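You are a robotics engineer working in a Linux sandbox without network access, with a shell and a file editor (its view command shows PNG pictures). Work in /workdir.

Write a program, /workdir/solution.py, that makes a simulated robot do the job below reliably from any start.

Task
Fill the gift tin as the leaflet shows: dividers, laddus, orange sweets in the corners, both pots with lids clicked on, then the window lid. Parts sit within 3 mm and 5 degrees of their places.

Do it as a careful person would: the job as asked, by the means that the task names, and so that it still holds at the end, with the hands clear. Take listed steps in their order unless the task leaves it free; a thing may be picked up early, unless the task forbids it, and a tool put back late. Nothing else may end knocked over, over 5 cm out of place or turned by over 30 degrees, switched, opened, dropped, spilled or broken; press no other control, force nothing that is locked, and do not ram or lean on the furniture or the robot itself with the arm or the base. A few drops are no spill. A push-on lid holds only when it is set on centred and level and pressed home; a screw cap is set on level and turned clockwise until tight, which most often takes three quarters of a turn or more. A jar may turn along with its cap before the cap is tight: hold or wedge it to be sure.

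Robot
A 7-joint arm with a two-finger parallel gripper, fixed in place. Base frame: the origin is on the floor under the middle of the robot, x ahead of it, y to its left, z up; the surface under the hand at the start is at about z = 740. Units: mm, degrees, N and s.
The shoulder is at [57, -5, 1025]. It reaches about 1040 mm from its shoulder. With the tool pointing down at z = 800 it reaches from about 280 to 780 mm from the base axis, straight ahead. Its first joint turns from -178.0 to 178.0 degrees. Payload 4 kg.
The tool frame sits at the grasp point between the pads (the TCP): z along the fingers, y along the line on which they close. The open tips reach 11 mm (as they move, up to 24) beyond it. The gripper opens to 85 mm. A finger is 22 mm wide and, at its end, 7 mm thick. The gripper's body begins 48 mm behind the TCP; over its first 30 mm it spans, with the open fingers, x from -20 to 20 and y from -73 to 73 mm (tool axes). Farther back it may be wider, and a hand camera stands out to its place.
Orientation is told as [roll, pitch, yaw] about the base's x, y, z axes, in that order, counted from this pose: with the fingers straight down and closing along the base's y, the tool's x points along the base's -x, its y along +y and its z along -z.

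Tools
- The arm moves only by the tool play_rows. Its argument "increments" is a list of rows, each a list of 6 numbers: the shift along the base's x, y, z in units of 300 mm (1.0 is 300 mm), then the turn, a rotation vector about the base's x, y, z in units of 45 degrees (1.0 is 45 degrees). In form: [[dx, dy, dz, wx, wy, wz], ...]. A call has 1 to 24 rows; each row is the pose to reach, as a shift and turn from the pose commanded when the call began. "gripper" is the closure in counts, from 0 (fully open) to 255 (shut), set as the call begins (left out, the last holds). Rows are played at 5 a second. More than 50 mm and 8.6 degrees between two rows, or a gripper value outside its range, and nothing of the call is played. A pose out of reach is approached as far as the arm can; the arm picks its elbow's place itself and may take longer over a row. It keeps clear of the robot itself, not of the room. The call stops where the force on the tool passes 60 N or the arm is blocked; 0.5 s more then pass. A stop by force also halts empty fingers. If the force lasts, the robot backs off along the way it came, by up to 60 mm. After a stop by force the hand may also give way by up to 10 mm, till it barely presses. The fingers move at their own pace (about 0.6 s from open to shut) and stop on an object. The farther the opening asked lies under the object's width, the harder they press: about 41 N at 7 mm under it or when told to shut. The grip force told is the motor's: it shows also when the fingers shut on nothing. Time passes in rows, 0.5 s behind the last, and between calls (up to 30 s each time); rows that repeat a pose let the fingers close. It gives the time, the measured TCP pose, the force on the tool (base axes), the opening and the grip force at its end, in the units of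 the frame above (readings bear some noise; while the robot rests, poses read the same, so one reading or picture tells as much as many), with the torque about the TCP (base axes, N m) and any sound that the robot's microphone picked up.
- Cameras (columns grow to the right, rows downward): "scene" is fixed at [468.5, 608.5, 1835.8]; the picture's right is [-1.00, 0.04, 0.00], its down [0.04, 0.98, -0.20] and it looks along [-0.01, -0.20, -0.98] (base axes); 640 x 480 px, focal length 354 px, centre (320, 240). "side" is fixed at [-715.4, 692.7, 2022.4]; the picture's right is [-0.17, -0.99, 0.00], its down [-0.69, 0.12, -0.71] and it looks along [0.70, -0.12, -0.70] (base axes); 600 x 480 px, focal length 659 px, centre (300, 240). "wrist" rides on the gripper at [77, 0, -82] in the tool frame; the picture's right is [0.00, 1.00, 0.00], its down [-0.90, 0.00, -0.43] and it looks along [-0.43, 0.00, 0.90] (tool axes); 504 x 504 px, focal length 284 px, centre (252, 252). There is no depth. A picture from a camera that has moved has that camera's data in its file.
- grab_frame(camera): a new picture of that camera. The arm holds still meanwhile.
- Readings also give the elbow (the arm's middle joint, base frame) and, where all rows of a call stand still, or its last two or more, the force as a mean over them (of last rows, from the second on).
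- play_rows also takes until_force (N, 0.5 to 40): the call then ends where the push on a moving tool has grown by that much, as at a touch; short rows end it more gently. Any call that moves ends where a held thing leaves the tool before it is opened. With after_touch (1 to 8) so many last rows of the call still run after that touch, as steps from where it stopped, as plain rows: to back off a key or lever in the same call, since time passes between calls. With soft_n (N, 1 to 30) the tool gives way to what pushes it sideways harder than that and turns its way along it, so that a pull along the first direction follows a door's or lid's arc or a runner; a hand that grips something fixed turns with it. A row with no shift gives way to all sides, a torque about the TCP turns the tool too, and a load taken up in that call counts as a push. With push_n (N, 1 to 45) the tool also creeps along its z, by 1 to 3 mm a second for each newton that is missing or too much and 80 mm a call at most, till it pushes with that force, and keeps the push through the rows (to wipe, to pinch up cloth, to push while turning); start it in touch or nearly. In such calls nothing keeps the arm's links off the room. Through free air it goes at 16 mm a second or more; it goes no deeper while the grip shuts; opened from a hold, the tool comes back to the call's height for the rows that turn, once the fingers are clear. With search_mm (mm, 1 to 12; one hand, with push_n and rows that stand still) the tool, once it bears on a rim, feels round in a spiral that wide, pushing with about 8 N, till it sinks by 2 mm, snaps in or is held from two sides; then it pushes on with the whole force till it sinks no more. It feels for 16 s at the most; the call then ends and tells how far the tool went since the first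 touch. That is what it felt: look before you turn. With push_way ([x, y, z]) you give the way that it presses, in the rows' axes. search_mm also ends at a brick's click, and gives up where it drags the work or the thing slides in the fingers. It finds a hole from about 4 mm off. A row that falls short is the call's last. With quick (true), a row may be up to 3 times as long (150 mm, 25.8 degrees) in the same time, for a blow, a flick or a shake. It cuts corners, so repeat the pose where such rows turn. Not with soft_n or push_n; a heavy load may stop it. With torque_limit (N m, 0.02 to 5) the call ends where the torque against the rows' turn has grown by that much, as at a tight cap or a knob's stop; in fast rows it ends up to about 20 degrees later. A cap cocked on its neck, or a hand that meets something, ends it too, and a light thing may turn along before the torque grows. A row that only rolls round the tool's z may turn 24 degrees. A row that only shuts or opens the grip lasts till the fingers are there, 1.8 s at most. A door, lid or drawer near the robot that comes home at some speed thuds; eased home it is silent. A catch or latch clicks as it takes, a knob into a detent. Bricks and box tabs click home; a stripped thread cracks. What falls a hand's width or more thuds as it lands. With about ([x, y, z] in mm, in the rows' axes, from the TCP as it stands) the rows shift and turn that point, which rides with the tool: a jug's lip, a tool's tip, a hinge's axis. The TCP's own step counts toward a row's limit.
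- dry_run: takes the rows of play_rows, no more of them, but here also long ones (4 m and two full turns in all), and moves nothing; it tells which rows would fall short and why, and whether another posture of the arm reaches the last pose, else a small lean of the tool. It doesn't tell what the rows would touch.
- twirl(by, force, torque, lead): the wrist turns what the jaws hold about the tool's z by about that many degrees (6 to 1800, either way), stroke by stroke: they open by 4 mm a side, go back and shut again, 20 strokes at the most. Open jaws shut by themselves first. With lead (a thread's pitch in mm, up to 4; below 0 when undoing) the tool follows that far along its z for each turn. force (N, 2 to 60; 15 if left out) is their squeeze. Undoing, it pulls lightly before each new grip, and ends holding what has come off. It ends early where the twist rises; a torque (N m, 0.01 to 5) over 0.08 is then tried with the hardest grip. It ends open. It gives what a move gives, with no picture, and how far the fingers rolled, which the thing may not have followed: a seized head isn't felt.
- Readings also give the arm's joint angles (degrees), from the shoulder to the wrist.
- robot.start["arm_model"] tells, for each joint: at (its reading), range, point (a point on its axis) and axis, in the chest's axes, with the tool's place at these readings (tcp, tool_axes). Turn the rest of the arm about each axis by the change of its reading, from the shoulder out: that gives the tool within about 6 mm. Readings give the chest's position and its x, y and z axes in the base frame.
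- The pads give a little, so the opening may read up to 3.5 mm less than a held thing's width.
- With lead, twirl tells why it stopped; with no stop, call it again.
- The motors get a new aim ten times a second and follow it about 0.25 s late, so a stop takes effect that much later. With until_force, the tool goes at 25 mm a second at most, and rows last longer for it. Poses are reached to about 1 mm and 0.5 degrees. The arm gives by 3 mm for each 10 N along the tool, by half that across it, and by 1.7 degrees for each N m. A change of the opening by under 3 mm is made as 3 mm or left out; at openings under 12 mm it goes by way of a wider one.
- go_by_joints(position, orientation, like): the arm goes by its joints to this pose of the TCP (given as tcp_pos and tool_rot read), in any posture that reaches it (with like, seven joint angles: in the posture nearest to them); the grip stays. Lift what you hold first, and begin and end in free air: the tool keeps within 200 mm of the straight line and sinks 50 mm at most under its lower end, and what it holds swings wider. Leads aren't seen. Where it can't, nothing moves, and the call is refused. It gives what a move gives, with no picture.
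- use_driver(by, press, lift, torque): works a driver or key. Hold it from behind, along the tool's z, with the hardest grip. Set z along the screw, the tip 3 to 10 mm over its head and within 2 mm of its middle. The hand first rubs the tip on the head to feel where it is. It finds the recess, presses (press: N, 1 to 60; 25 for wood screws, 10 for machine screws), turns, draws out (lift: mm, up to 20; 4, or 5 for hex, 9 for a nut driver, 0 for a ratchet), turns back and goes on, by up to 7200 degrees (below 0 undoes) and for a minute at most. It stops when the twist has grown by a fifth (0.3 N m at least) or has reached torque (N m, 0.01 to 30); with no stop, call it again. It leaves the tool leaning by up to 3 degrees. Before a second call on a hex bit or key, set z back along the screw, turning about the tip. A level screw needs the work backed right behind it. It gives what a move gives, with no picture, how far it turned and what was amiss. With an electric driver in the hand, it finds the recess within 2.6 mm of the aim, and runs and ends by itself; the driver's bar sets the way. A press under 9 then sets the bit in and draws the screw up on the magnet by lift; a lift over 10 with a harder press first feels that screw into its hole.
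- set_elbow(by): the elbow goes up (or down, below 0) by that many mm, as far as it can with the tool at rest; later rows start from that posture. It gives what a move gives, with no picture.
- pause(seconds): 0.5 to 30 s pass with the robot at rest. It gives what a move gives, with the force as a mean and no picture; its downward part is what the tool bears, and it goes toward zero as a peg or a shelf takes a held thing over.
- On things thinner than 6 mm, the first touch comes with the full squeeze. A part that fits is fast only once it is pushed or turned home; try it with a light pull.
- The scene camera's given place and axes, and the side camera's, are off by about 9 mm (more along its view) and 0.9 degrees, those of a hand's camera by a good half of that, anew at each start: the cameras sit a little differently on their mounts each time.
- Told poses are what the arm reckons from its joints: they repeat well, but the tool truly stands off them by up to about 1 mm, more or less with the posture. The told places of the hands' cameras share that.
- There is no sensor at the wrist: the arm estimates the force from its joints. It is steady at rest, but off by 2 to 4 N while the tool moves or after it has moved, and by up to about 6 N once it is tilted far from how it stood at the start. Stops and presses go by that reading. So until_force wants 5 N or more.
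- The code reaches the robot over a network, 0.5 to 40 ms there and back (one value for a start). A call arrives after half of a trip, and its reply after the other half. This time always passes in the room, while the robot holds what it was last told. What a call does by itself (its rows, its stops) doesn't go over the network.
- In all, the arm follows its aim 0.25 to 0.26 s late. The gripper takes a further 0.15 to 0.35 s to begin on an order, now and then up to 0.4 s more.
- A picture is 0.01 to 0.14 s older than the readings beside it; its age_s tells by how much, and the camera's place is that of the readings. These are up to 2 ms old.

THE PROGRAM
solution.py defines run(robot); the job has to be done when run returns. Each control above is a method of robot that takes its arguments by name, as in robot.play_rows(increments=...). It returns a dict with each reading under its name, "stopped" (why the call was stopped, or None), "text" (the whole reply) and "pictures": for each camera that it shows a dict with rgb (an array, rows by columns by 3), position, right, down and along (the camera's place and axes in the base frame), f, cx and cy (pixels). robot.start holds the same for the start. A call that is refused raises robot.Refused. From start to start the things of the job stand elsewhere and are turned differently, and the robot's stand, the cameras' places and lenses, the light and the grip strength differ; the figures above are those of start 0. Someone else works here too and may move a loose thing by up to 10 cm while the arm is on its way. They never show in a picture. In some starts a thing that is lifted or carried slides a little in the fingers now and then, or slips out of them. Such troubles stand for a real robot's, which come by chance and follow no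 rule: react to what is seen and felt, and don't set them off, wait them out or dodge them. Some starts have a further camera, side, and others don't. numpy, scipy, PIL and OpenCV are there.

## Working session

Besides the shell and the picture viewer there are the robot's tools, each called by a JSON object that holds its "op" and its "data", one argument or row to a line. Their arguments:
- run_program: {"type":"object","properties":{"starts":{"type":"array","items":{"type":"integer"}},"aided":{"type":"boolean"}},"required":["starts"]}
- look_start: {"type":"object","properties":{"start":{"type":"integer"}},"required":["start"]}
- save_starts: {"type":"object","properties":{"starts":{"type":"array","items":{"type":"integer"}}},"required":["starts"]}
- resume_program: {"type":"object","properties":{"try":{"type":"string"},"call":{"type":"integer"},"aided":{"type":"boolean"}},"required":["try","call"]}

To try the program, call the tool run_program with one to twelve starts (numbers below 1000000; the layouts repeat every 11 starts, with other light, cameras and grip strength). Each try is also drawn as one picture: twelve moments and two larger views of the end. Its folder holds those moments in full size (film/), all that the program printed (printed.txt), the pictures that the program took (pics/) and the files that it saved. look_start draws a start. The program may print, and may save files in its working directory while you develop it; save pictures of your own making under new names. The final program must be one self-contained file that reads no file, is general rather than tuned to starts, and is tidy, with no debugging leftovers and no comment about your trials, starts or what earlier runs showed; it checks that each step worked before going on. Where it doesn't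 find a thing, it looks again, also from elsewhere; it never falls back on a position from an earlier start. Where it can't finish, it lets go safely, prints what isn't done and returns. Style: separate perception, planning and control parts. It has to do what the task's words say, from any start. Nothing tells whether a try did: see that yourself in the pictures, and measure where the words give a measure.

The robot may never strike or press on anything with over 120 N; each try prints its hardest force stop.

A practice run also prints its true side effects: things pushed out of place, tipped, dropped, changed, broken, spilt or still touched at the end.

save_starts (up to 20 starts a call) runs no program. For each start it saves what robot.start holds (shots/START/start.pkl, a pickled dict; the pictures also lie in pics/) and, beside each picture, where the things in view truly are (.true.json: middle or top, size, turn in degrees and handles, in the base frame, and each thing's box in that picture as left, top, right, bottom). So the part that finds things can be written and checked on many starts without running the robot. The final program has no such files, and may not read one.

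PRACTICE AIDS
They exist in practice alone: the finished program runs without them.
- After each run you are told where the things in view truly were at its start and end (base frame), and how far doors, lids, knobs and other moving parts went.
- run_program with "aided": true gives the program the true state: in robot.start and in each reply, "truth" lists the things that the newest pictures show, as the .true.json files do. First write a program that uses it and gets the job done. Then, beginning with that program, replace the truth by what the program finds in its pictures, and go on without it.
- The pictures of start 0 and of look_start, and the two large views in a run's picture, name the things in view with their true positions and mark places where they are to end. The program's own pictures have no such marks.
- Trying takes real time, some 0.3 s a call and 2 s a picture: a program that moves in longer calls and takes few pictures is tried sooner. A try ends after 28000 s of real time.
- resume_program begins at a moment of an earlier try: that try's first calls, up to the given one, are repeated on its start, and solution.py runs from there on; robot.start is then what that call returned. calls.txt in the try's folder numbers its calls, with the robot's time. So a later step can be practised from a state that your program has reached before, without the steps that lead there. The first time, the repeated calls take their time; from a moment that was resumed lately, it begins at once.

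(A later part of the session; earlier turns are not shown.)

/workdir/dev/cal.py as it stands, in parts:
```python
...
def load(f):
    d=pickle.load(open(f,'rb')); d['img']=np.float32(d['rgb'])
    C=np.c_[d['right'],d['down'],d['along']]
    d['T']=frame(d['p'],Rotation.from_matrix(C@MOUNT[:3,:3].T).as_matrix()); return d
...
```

View /workdir/start0/pics/000_scene.png

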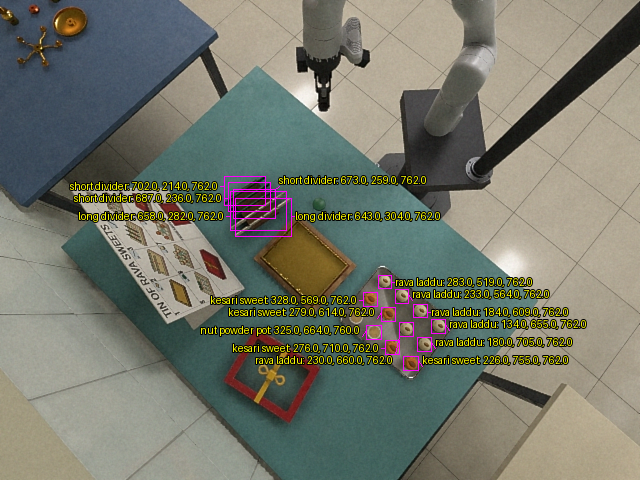

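```bash
cd /workdir && ls runs runs/007_start3 && cat runs/007_start3/printed.txt | head -50 && head -c 9000 runs/007_start3/log.txt; cat shots/3/pics/*scene.true.json | head -c 3000
```

```text
runs:
002_start4
003_start4
004_start4
005_start0
005_start1
005_start2
005_start3
005_start6
005_start7
005_start8
006_start3
007_start3
007_start6

runs/007_start3:
calls.txt
film
film.png
log.txt
over.pk
pics
printed.txt
solution.py
v001.pkl
v002.pkl
v003.pkl
v004.pkl
v005.pkl
v006.pkl
v007.pkl
v008.pkl
v009.pkl
v010.pkl
v011.pkl
v012.pkl
v013.pkl
v014.pkl
v015.pkl
v016.pkl
v017.pkl
v018.pkl
v019.pkl
v020.pkl
v021.pkl
v022.pkl
v023.pkl
v024.pkl
Fit(x=array([ 1.04, -1.42,  4.16, -0.03,  0.37, -0.3 , -0.46, -0.04,  0.03,  0.13]), hits=1040, visible=1062) [ 636.05 -101.31  740.37]
long divider 0 [ 1.01  0.49 23.52 -0.1   0.11 -0.1 ]
long divider 0 [ 0.53 -0.52 24.02 -0.1  -0.1  -0.01]
short divider 0 [ 0.23 -0.22 23.91 -0.2   0.1  -0.06]
short divider 0 [0.47 0.13 8.03 0.   0.   0.01]
short divider 0 [ 0.34 -0.11  8.99 -0.2  -0.1  -0.01]
laddu 0 14 37.5 26.3
laddu 0 18 37.2 21.6
laddu 0 21 36.3 20.1
laddu 0 24 34.1 7.8
laddu 0 27 32.5 0.0
laddu 0 30 32.5 0.0
orange sweet 0 14 37.2 21.1
orange sweet 0 18 36.9 22.2
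orange sweet 0 21 36.0 17.9
orange sweet 0 24 32.9 1.7
orange sweet 0 27 32.5 0.1
orange sweet 0 30 32.5 0.0
pot 3 14 39.7 33.1
pot 3 18 39.7 32.9
pot 3 21 39.7 33.0
pot 3 24 35.3 18.1
pot 3 27 35.3 19.0
pot 3 30 28.8 0.7
   play#1 n=24 {} z=1039.0 err [-0.34  0.86  0.58  0.    0.21  0.2 ] F [ 2.9 -1.   0.9] T [0.11, 0.3, 0.08] gap 85.2/85.2 g0.1 q -52,14,-64,100,13,74,13  
   play#2 n=5 {} z=1040.1 err [ 0.15 -0.24  0.1   0.   -0.3  -0.31] F [ 0.9 -0.7  0.1] T [0.21, 0.09, -0.13] gap 85.2/85.2 g0.0 q -51,10,-59,102,9,73,-10  
   picture 1 scene call#3
   play#4 n=8 {} z=893.0 err [-0.15 -0.2  -0.91 -0.22  0.44  0.34] F [-0.8  2.1 -0.8] T [-0.49, -0.2, -0.05] gap 85.2/85.2 g0.2 q -35,40,-41,91,35,50,-28  
   picture 2 wrist call#6
   play#7 n=15 {} z=897.5 err [-0.34  0.15  0.77 -0.2   0.04 -0.4 ] F [ 0.1  1.6 -0.7] T [-0.4, -0.12, -0.01] gap 85.2/85.2 g0.0 q -9,47,-14,64,19,72,-108  
   picture 3 wrist call#9
   play#10 n=24 {} z=895.8 err [ 0.14 -0.23 -1.02 -0.04  0.16 -0.04] F [ 1.9  0.9 -2.1] T [-0.23, 0.17, 0.12] gap 85.2/85.2 g0.1 q -41,56,-56,69,39,71,42  
   play#11 n=5 {} z=897.2 err [-0.06  0.05  0.47  0.48 -0.18  0.18] F [-0.1  0.4  1.8] T [-0.18, 0.13, -0.01] gap 85.2/85.2 g0.1 q -42,60,-62,63,43,79,70  
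   picture 4 wrist call#13
   fit tin_outline v[2] x [-0.95 -0.04  0.34 -0.   -0.    1.61] 275/276 at [ 636.01 -100.85  740.34] 89.61
Fit(x=array([ 1.04, -1.42,  4.16, -0.03,  0.37, -0.3 , -0.46, -0.04,  0.03,  0.13]), hits=1040, visible=1062) [ 636.05 -101.31  740.37]
   play#14 n=18 {} z=904.9 err [ 0.78  0.    0.13  0.18  0.13 -0.05] F [-0.7  0.  -0.8] T [-0.12, -0.27, 0.07] gap 85.2/85.2 g0.0 q -45,49,-36,67,32,63,-20  
   picture 5 wrist call#16
   fit rack_outline v[5] x [-1.82  2.27  0.    0.   -0.    0.55] 72/80 at [ 648.18 -316.63  740.37] 0.55
[0.0, 0.0, 0.0, 0.7031494379043579, 0.7615722417831421]
   play#17 n=5 {} z=845.7 err [-0.13  0.03  0.13 -0.   -0.   -0.05] F [0.9 0.3 0.3] T [-0.29, 0.16, 0.06] gap 85.2/85.2 g0.1 q -36,66,-38,41,35,81,12  
   picture 6 wrist call#19
   fit divider_outline v[6] x [-0.27  0.37 -0.   -0.   -0.    0.04] 86/88 at [ 647.65 -289.26  752.37] 0.58
   play#20 n=4 {} z=807.9 err [-0.25  0.25  0.33  0.1   0.   -0.08] F [ 1.2 -0.6 -0.1] T [0.13, 0.17, 0.2] gap 16.1/16.0 g0.0 q -37,68,-39,44,37,77,11  
   play#21 n=8 {'until_force': 7} z=785.1 err [ 0.15 -0.25 -0.47  0.1   0.1  -0.08] F [ 1.6  0.8 -0.2] T [-0.23, 0.15, 0.18] gap 16.1/16.0 g0.0 q -37,70,-38,45,37,74,10  
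   play#22 n=3 {} z=786.3 err [-0.2  0.1  1.2 -0.5 -0.   0. ] F [ 1.1  1.6 -1.3] T [-0.3, 0.15, 0.07] gap 2.8/0.0 g28.5 q -37,69,-38,45,37,74,10  
held [ 0.11 -0.36  0.76  0.4   0.1  -0.08]
   play#23 n=5 {} z=806.1 err [ 0.1 -0.2 -0.2  0.   0.   0. ] F [ 1.  -1.3 -1. ] T [0.07, 0.1, -0.12] gap 2.8/0.0 g29.1 q -37,68,-38,44,37,76,11  
   play#24 n=3 {} z=835.5 err [-0.3  0.3 -0.8  0.   0.   0. ] F [ 0.4  1.1 -1.5] T [-0.27, -0.06, -0.01] gap 2.8/0.0 g29.5 q -36,66,-38,42,36,79,12  
   play#25 n=19 {} z=816.2 err [ 0.27 -0.35 -0.1   0.1   0.1   0.14] F [-0.3  0.3  1.6] T [0.01, -0.03, 0.18] gap 2.8/0.0 g29.2 q -35,60,-56,80,51,67,63  
   picture 7 wrist call#27
   fit divider_outline v[7] x [-0.21  0.16 -0.   -0.    0.   -0.04] 48/48 at [ 610.9  -101.71  782.74] 89.84
   fit tin_outline v[7] x [ 0.49 -0.25 -0.02 -0.    0.    0.1 ] 134/155 at [ 636.3  -100.83  740.36] 89.84
   play#28 n=3 {} z=809.8 err [-0.79  0.29 -0.48  0.1   0.   -0.  ] F [ 0.1 -1.1  0.7] T [-0.03, -0.06, 0.04] gap 2.8/0.0 g29.1 q -35,60,-56,80,52,66,63  
   play#29 n=8 {'until_force': 6} z=802.4 err [ 0.41 -0.81  0.12  0.1   0.1  -0.  ] F [ 0.4 -1.   2.6] T [-0.04, 0.08, 0.05] gap 2.8/0.0 g29.1 q -35,61,-55,80,52,66,62  
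   play#30 n=11 {'until_force': 6} z=801.8 err [ 1.01  0.49  9.52 -0.1   0.11 -0.1 ] F [-0.9 -2.1  1.3] T [0.12, -0.12, 0.2] gap 2.8/0.0 g28.7 q -35,61,-55,80,52,66,62 stopped in row 7: the force on the tool changed by as much as was asked; the commanded pose now lies on the row's line, as far along as the tool got 
long divider 0 [ 1.01  0.49 23.52 -0.1   0.11 -0.1 ]
   picture 8 wrist call#32
   play#33 n=3 {} z=801.9 err [-0.1  0.   0.   0.   0.   0. ] F [-1.  -1.7  0.8] T [0.16, -0.23, 0.1] gap 13.9/14.0 g0.1 q -35,61,-55,80,52,66,62  
   play#34 n=4 {} z=832.3 err [-0.1 -0.1  0.4  0.   0.   0. ] F [ 0.2 -0.4 -1.8] T [-0.03, -0.08, -0.12] gap 13.9/14.0 g0.2 q -35,58,-56,79,50,69,64  
   play#35 n=15 {} z=845.0 err [ 0.03  0.43 -0.57  0.3   0.2   0.05] F [ 0.4  2.6 -0.1] T [-0.46, 0.15, -0.08] gap 85.2/85.2 g0.1 q -36,64,-39,45,35,79,9  
   picture 9 wrist call#37
   fit divider_outline v[9] x [-0.21  0.64 -0.   -0.   -0.   -0.05] 86/88 at [ 647.46 -261.99  752.37] 0.50
   play#38 n=4 {} z=807.6 err [ 0.54 -0.09  0.03 -0.1  -0.    0.1 ] F [ 0.4 -0.2  1. ] T [-0.1, 0.04, 0.15] gap 16.1/16.0 g0.0 q -36,66,-38,49,36,74,8  
   play#39 n=8 {'until_force': 7} z=785.2 err [ 0.04 -0.09 -0.37 -0.1  -0.   -0.3 ] F [ 1.8 -0.3  1.2] T [-0.11, 0.19, 0.04] gap 16.1/16.0 g0.0 q -36,67,-37,50,36,72,7  
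   play#40 n=3 {} z=785.2 err [0.  0.1 0.  0.  0.  0. ] F [ 1.8 -0.3  1.2] T [-0.11, 0.19, 0.04] gap 2.8/0.0 g28.7 q -36,67,-37,50,36,72,7  
held [-0.04  0.06 -0.37  0.1   0.   -0.3 ]
   play#41 n=5 {} z=805.8 err [-0.3 -0.6  0.6  0.  -0.1  0. ] F [ 1.7 -1.3 -1.3] T [0.2, 0.31, -0.05] gap 2.8/0.0 g29.0 q -36,66,-37,49,35,74,7  
   play#42 n=2 {} z=835.8 err [ 0.5   0.4   0.39  0.1   0.   -0.1 ] F [ 0.9 -0.1 -1. ] T [-0.17, -0.04, -0.02] gap 2.8/0.0 g29.0 q -35,64,-37,47,34,77,8  
   play#43 n=19 {} z=814.7 err [-0.29  0.19 -0.5  -0.1   0.1  -0.04] F [1.6 0.7 1.8] T [-0.29, 0.15, 0.13] gap 2.8/0.0 g28.9 q -30,64,-54,66,50,72,68  
   picture 10 wrist call#45
   fit divider_outline v[10] x [-0.19  0.07 -0.   -0.    0.   -0.26] 48/48 at [ 661.16 -101.69  782.01] 89.44
   fit tin_outline v[10] x [ 0.47 -0.14 -0.02 -0.    0.    0.1 ] 123/128 at [ 636.19 -100.85  740.35] 89.84
   play#46 n=2 {} z=808.7 err [-0.07  0.58 -0.48 -0.1   0.1   0.09] F [ 2.5 -0.6  0.9] T [-0.07, 0.33, 0.12] gap 2.8/0.0 g29.2 q -30,64,-54,66,50,72,68  
   play#47 n=8 {'until_force': 6} z=801.3 err [-0.17 -0.42  0.12 -0.1   0.1  -0.01] F [ 1.8 -0.2  1.5] T [-0.06, 0.21, 0.02] gap 2.8/0.0 g29.1 q -30,65,-53,67,50,71,68  
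   play#48 n=11 {'until_force': 6} z=801.2 err [ 0.53 -0.52 10.02 -0.1  -0.1  -0.01] F [ 1.6 -0.9  1.9] T [-0.01, 0.31, 0.13] gap 2.8/0.0 g29.2 q -30,65,-53,67,50,71,68 stopped in row 6: the force on the tool changed by as much as was asked; the commanded pose now lies on the row's line, as far along as the tool got 
long divider 0 [ 0.53 -0.52 24.02 -0.1  -0.1  -0.01]
   picture 11 wrist call#50
   play#51 n=3 {} z=801.3 err [ 0.1  0.1 -0.4  0.   0.   0. ] F [ 2.  -1.2  2. ] T [0.12, 0.39, 0.1] gap 13.9/14.0 g0.0 q -30,65,-53,67,50,71,68  
   play#52 n=4 {} z=831.4 err [-0.6  0.   0.1 -0.  -0.1 -0. ] F [ 1.2  0.7 -2.4] T [-0.26, 0.01, -0.16] gap 13.9/14.0 g0.0 q -30,62,-54,65,48,73,70  
[0.9959961175918579, 0.972973644733429, 0.9945312738418579, 0.0, 0.0]
   play#53 n=15 {} z=845.1 err [ 0.2   0.62 -0.47  0.3  -0.2   0.16] F [ 1.8 -0.3 -0.3] T [-0.08, 0.13, 0.08] gap 85.2/85.2 g0.0 q -40,70,-38,31,35,86,23  
   picture 12 wrist call#55
   fit divider_outline v[12] x [-0.13  0.42 -0.   -0.   -0.   -0.01] 73/88 at [ 648.56 -370.2   752.37] 0.54
   play#56 n=4 {} z=807.5 err [-0.16 -0.2  -0.07 -0.3  -0.   -0.14] F [ 1.1 -0.1  1.3] T [-0.02, 0.01, -0.03] gap 16.1/16.0 g0.1 q -41,71,-39,35,37,81,20  
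   play#57 n=8 {'until_force': 7} z=785.3 err [ 0.04  0.   -0.27  0.2   0.   -0.14] F [-0.3  0.4  0.7] T [-0.12, -0.08, 0.15] gap 16.1/16.0 g0.0 q -42,73,-38,35,37,79,20  
   play#58 n=3 {} z=785.5 err [0.  0.1 0.2 0.  0.  0. ] F [-0.3  0.3  1.1] T [-0.12, -0.07, 0.16] gap 2.8/0.0 g29.2 q -42,73,-38,35,37,79,20  
held [-0.04  0.22 -0.07 -0.2  -0.   -0.14]
   play#59 n=5 {} z=806.1 err [0.1 0.1 0.6 0.  0.  0. ] F [ 0.6  0.4 -1.2] T [-0.2, 0.12, -0.17] gap 2.8/0.0 g29.2 q -41,72,-38,34,36,81,21  
   play#60 n=2 {} z=835.5 err [ 0.2 -0.4 -0.   0.   0.   0. ] F [ 0.5 -0.4 -1.1] T [-0.11, 0.12, -0.21] gap 2.8/0.0 g28.7 q -40,70,-38,32,36,84,22  
   play#61 n=12 {} z=815.1 err [-0.08 -0.07 -0.4   0.1  -0.1   0.2 ] F [ 1.4 -0.6  1.1] T [0.04, 0.12, 0.17] gap 2.8/0.0 g28.6 q -29,56,-39,72,36,63,-14  
   picture 13 wrist call#63
   fit divider_outline v[13] x [ 0.01 -0.07 -0.    0.   -0.   -0.11] 52/52 at [ 636.08 -101.5   782.07] -0.17
   fit tin_outline v[13] x [-0.22  0.11  0.09 -0.    0.    0.05] 108/126 at [ 635.94 -101.53  740.46] 89.79
   play#64 n=2 {} z=809.0 err [ 0.13  0.38 -0.59  0.1  -0.1   0.04] F [ 1.5 -1.2  0.5] T [0.09, 0.17, 0.0] gap 2.8/0.0 g28.7 q -29,57,-39,73,36,63,-14  
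   play#65 n=8 {'until_force': 6} z=801.8 err [ 0.13 -0.32  0.21 -0.2   0.2  -0.06] F [ 0.2  0.2 -0.9] T [-0.11, 0.19, 0.12] gap 2.8/0.0 g28.9 q -28,57,-38,72,36,62,-14  
   play#66 n=11 {'until_force': 6} z=801.5 err [ 0.23 -0.22  9.91 -0.2   0.1  -0.06] F [ 0.7 -0.2  0.1] T [-0.1, 0.1, 0.03] gap 2.8/0.0 g28.5 q -28,57,-38,73,36,62,-14 stopped in row 6: the force on the tool changed by as much as was asked; the commanded pose now lies on the row's line, as far along as the tool got 
short divider 0 [ 0.23 -0.22 23.91 -0.2   0.1  -0.06]
   picture 14 wrist call#68
   play#69 n=3 {} z=801.5 err [-0.2  0.  {"time_s": 0.0, "things": [{"name": "long divider", "centre": [647.0, -261.0, 762.0], "size": [203.0, 3.0, 20.0], "yaw": 1.0, "tilt": 0, "foot_top_z": [752.0, 772.0], "box": [286, 195, 358, 204]}, {"name": "long divider", "centre": [647.0, -288.0, 762.0], "size": [203.0, 3.0, 20.0], "yaw": 1.0, "tilt": 0, "foot_top_z": [752.0, 772.0], "box": [285, 186, 357, 195]}, {"name": "short divider", "centre": [647.0, -315.0, 762.0], "size": [152.0, 3.0, 20.0], "yaw": 1.0, "tilt": 0, "foot_top_z": [752.0, 772.0], "box": [293, 177, 347, 184]}, {"name": "short divider", "centre": [648.0, -342.0, 762.0], "size": [152.0, 3.0, 20.0], "yaw": 1.0, "tilt": 0, "foot_top_z": [752.0, 772.0], "box": [292, 168, 346, 175]}, {"name": "short divider", "centre": [648.0, -369.0, 762.0], "size": [152.0, 3.0, 20.0], "yaw": 1.0, "tilt": 0, "foot_top_z": [752.0, 772.0], "box": [292, 158, 345, 166]}, {"name": "rava laddu", "centre": [557.0, 286.0, 762.0], "size": [38.0, 38.0, 37.0], "yaw": -67.0, "tilt": 0, "foot_top_z": [744.0, 781.0], "box": [364, 389, 379, 404]}, {"name": "rava laddu", "centre": [583.0, 224.0, 762.0], "size": [38.0, 38.0, 37.0], "yaw": -67.0, "tilt": 0, "foot_top_z": [744.0, 781.0], "box":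 [352, 366, 367, 381]}, {"name": "rava laddu", "centre": [609.0, 162.0, 762.0], "size": [38.0, 38.0, 37.0], "yaw": -67.0, "tilt": 0, "foot_top_z": [744.0, 781.0], "box": [341, 344, 355, 359]}, {"name": "rava laddu", "centre": [636.0, 101.0, 762.0], "size": [38.0, 38.0, 37.0], "yaw": -67.0, "tilt": 0, "foot_top_z": [744.0, 781.0], "box": [329, 322, 344, 337]}, {"name": "rava laddu", "centre": [619.0, 312.0, 762.0], "size": [38.0, 38.0, 37.0], "yaw": -67.0, "tilt": 0, "foot_top_z": [744.0, 781.0], "box": [342, 401, 356, 417]}, {"name": "rava laddu", "centre": [646.0, 251.0, 762.0], "size": [38.0, 38.0, 37.0], "yaw": -67.0, "tilt": 0, "foot_top_z": [744.0, 781.0], "box": [330, 378, 345, 394]}, {"name": "kesari sweet", "centre": [672.0, 189.0, 762.0], "size": [38.0, 38.0, 37.0], "yaw": -67.0, "tilt": 0, "foot_top_z": [744.0, 781.0], "box": [319, 356, 333, 371]}, {"name": "kesari sweet", "centre": [698.0, 127.0, 762.0], "size": [38.0, 38.0, 37.0], "yaw": -67.0, "tilt": 0, "foot_top_z": [744.0, 781.0], "box": [307, 334, 322, 349]}, {"name": "kesari sweet", "centre": [682.0, 339.0, 762.0], "size": [38.0, 38.0, 37.0], "yaw": -67.0, "tilt": 0, "foot_top_z": [744.0, 781.0], "box": [319, 413, 334, 430]}, {"name": "kesari sweet", "centre": [708.0, 277.0, 762.0], "size": [38.0, 38.0, 37.0], "yaw": -67.0, "tilt": 0, "foot_top_z": [744.0, 781.0], "box": [308, 390, 322, 407]}, {"name": "nut powder pot", "centre": [734.0, 216.0, 760.0], "size": [40.0, 40.0, 32.0], "yaw": -67.0, "tilt": 0, "foot_top_z": [744.0, 776.0], "box": [296, 367, 311, 384]}]}
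```

```bash
cd /workdir && ls runs/002_start4 runs/003_start4 runs/004_start4 runs/004_start4/pics runs/003_start4/pics runs/002_start4/pics pics | head -120; ls /tmp/*.png
```

```text
pics:

runs/002_start4:
pics

runs/002_start4/pics:
000_scene.json
000_scene.png
000_side.json
000_side.png
000_wrist.json
000_wrist.png

runs/003_start4:
calls.txt
cap.pkl
cap2.pkl
film
film.png
leaf.pkl
leafL.pkl
leafLb.pkl
leafR.pkl
leafRb.pkl
lid.pkl
lid2.pkl
pics
printed.txt
rack.pkl
rack2.pkl
solution.py
tin.pkl
tin2.pkl
tray.pkl
tray2.pkl

runs/003_start4/pics:
000_scene.json
000_scene.png
000_side.json
000_side.png
000_wrist.json
000_wrist.png
002_wrist.json
002_wrist.png
004_wrist.json
004_wrist.png
007_wrist.json
007_wrist.png
009_wrist.json
009_wrist.png
011_wrist.json
011_wrist.png
014_wrist.json
014_wrist.png
017_wrist.json
017_wrist.png
020_wrist.json
020_wrist.png
022_wrist.json
022_wrist.png
024_wrist.json
024_wrist.png
026_wrist.json
026_wrist.png
029_wrist.json
029_wrist.png
031_wrist.json
031_wrist.png
034_wrist.json
034_wrist.png
036_wrist.json
036_wrist.png

runs/004_start4:
calls.txt
cap0.pkl
cap1.pkl
film
film.png
g0.pkl
g120.pkl
g180.pkl
g230.pkl
g255.pkl
g60.pkl
lid0.pkl
lid1.pkl
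lid2.pkl
pics
pot0.pkl
pot1.pkl
printed.txt
rack0.pkl
rack1.pkl
rack2.pkl
rib0.pkl
rib1.pkl
rib2.pkl
solution.py
sw0.pkl
t0.pkl
t1.pkl
t10.pkl
t2.pkl
t3.pkl
t4.pkl
t5.pkl
t6.pkl
t7.pkl
t8.pkl
t9.pkl

runs/004_start4/pics:
000_scene.json
000_scene.png
000_side.json
000_side.png
000_wrist.json
000_wrist.png
/tmp/m1.png
/tmp/m2.png
/tmp/sc0.png
/tmp/sc1.png
```

```bash
cd /workdir && cat > /tmp/a.py <<'P'
import pickle,cv2,numpy as np
ims=[]
for n in ('leafL','leafR','leafLb','leafRb'):
    d=pickle.load(open(f'runs/003_start4/{n}.pkl','rb'))
    ims.append(cv2.resize(d['rgb'],None,fx=1.6,fy=1.6,interpolation=cv2.INTER_CUBIC))
cv2.imwrite('/tmp/m1.png',np.vstack([np.hstack(ims[:2]),np.hstack(ims[2:])])[:,:,::-1])
P
python /tmp/a.py
```

```text
Traceback (most recent call last):
  File "/tmp/a.py", line 5, in <module>
    ims.append(cv2.resize(d['rgb'],None,fx=1.6,fy=1.6,interpolation=cv2.INTER_CUBIC))
                          ~^^^^^^^
KeyError: 'rgb'
```

View /tmp/m1.png

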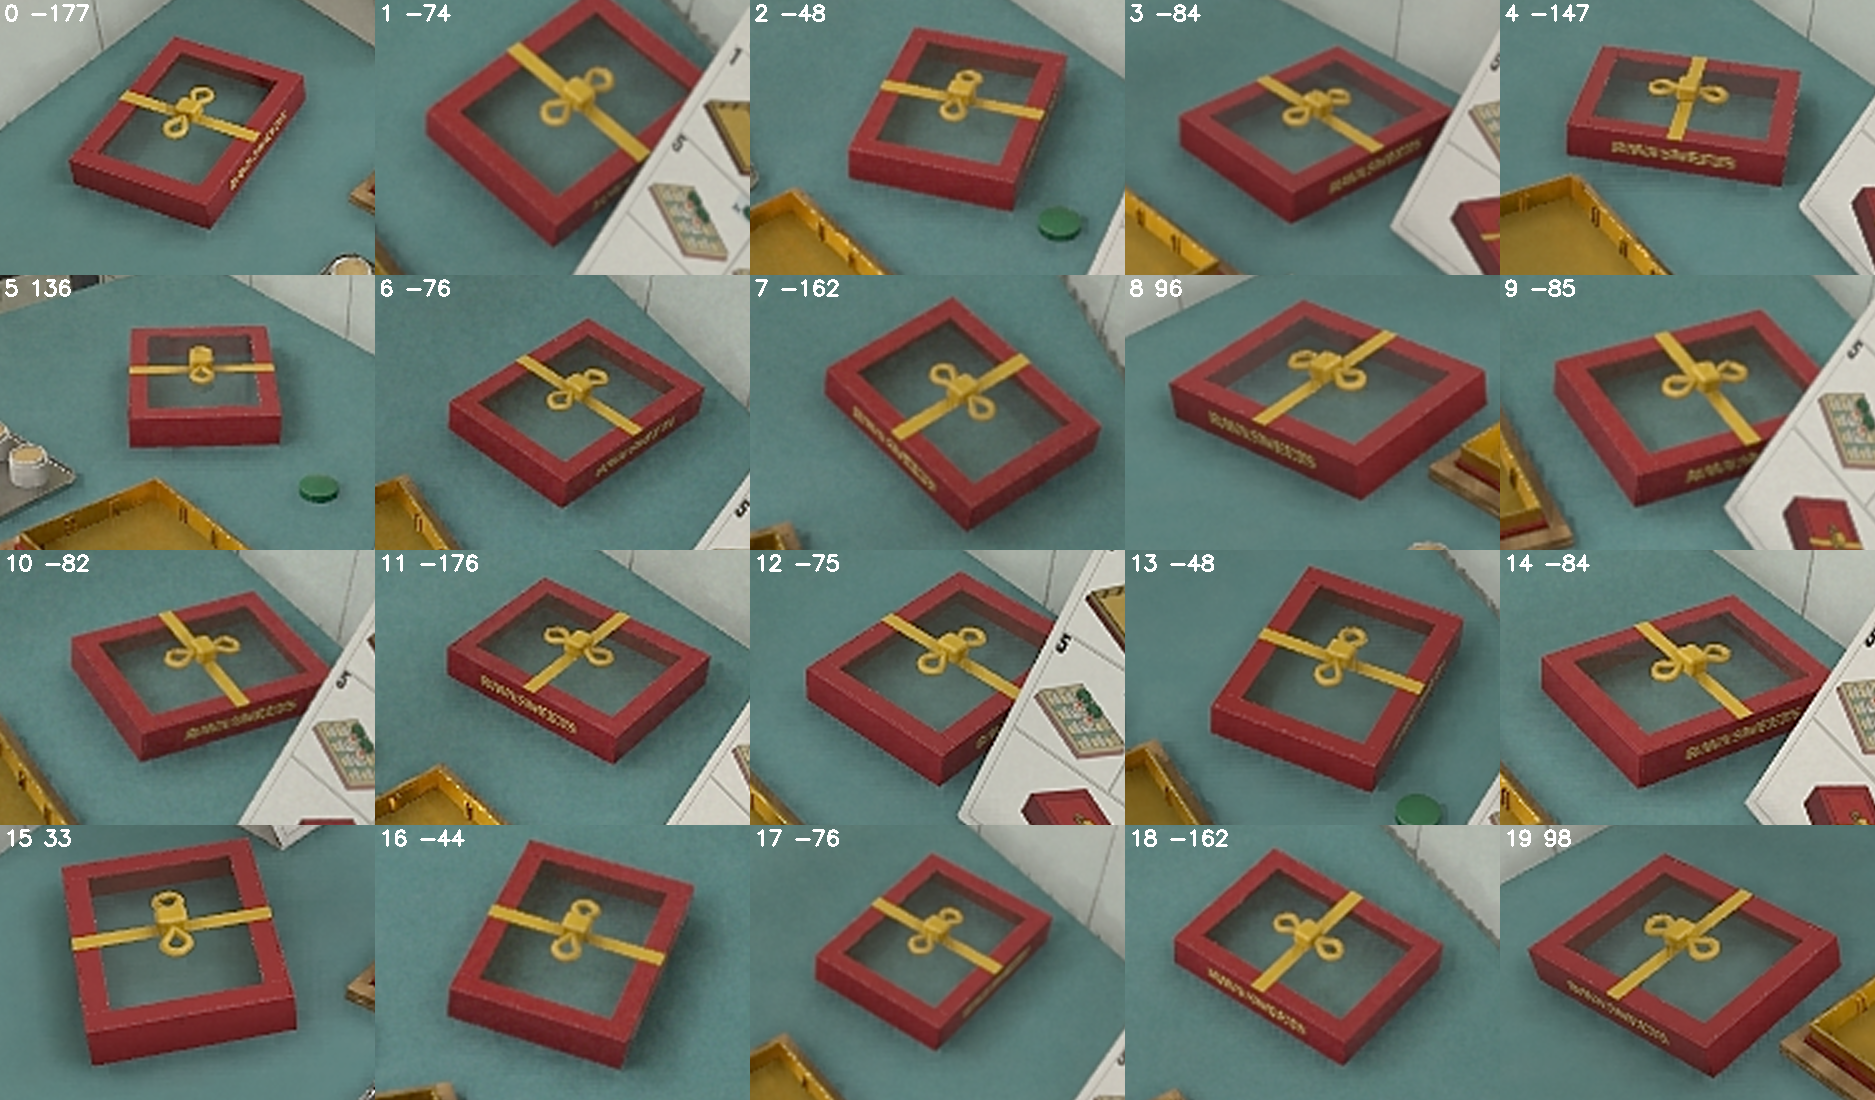

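```bash
cd /workdir && cat > /tmp/a.py <<'P'
import pickle,cv2,numpy as np,glob
d=pickle.load(open(f'runs/003_start4/leafL.pkl','rb')); print(d.keys())
ims=[]
for n in ('leafL','leafR','leafLb','leafRb'):
    d=pickle.load(open(f'runs/003_start4/{n}.pkl','rb'))
    while 'rgb' not in d: d=d.get('pictures') or d.get('wrist') or d.get('pic')
    ims.append(cv2.resize(d['rgb'],None,fx=1.6,fy=1.6,interpolation=cv2.INTER_CUBIC))
cv2.imwrite('/tmp/m1.png',np.vstack([np.hstack(ims[:2]),np.hstack(ims[2:])])[:,:,::-1])
P
python /tmp/a.py
```

```text
dict_keys(['stopped', 'text', 'taken', 'truth', 'pictures'])
```

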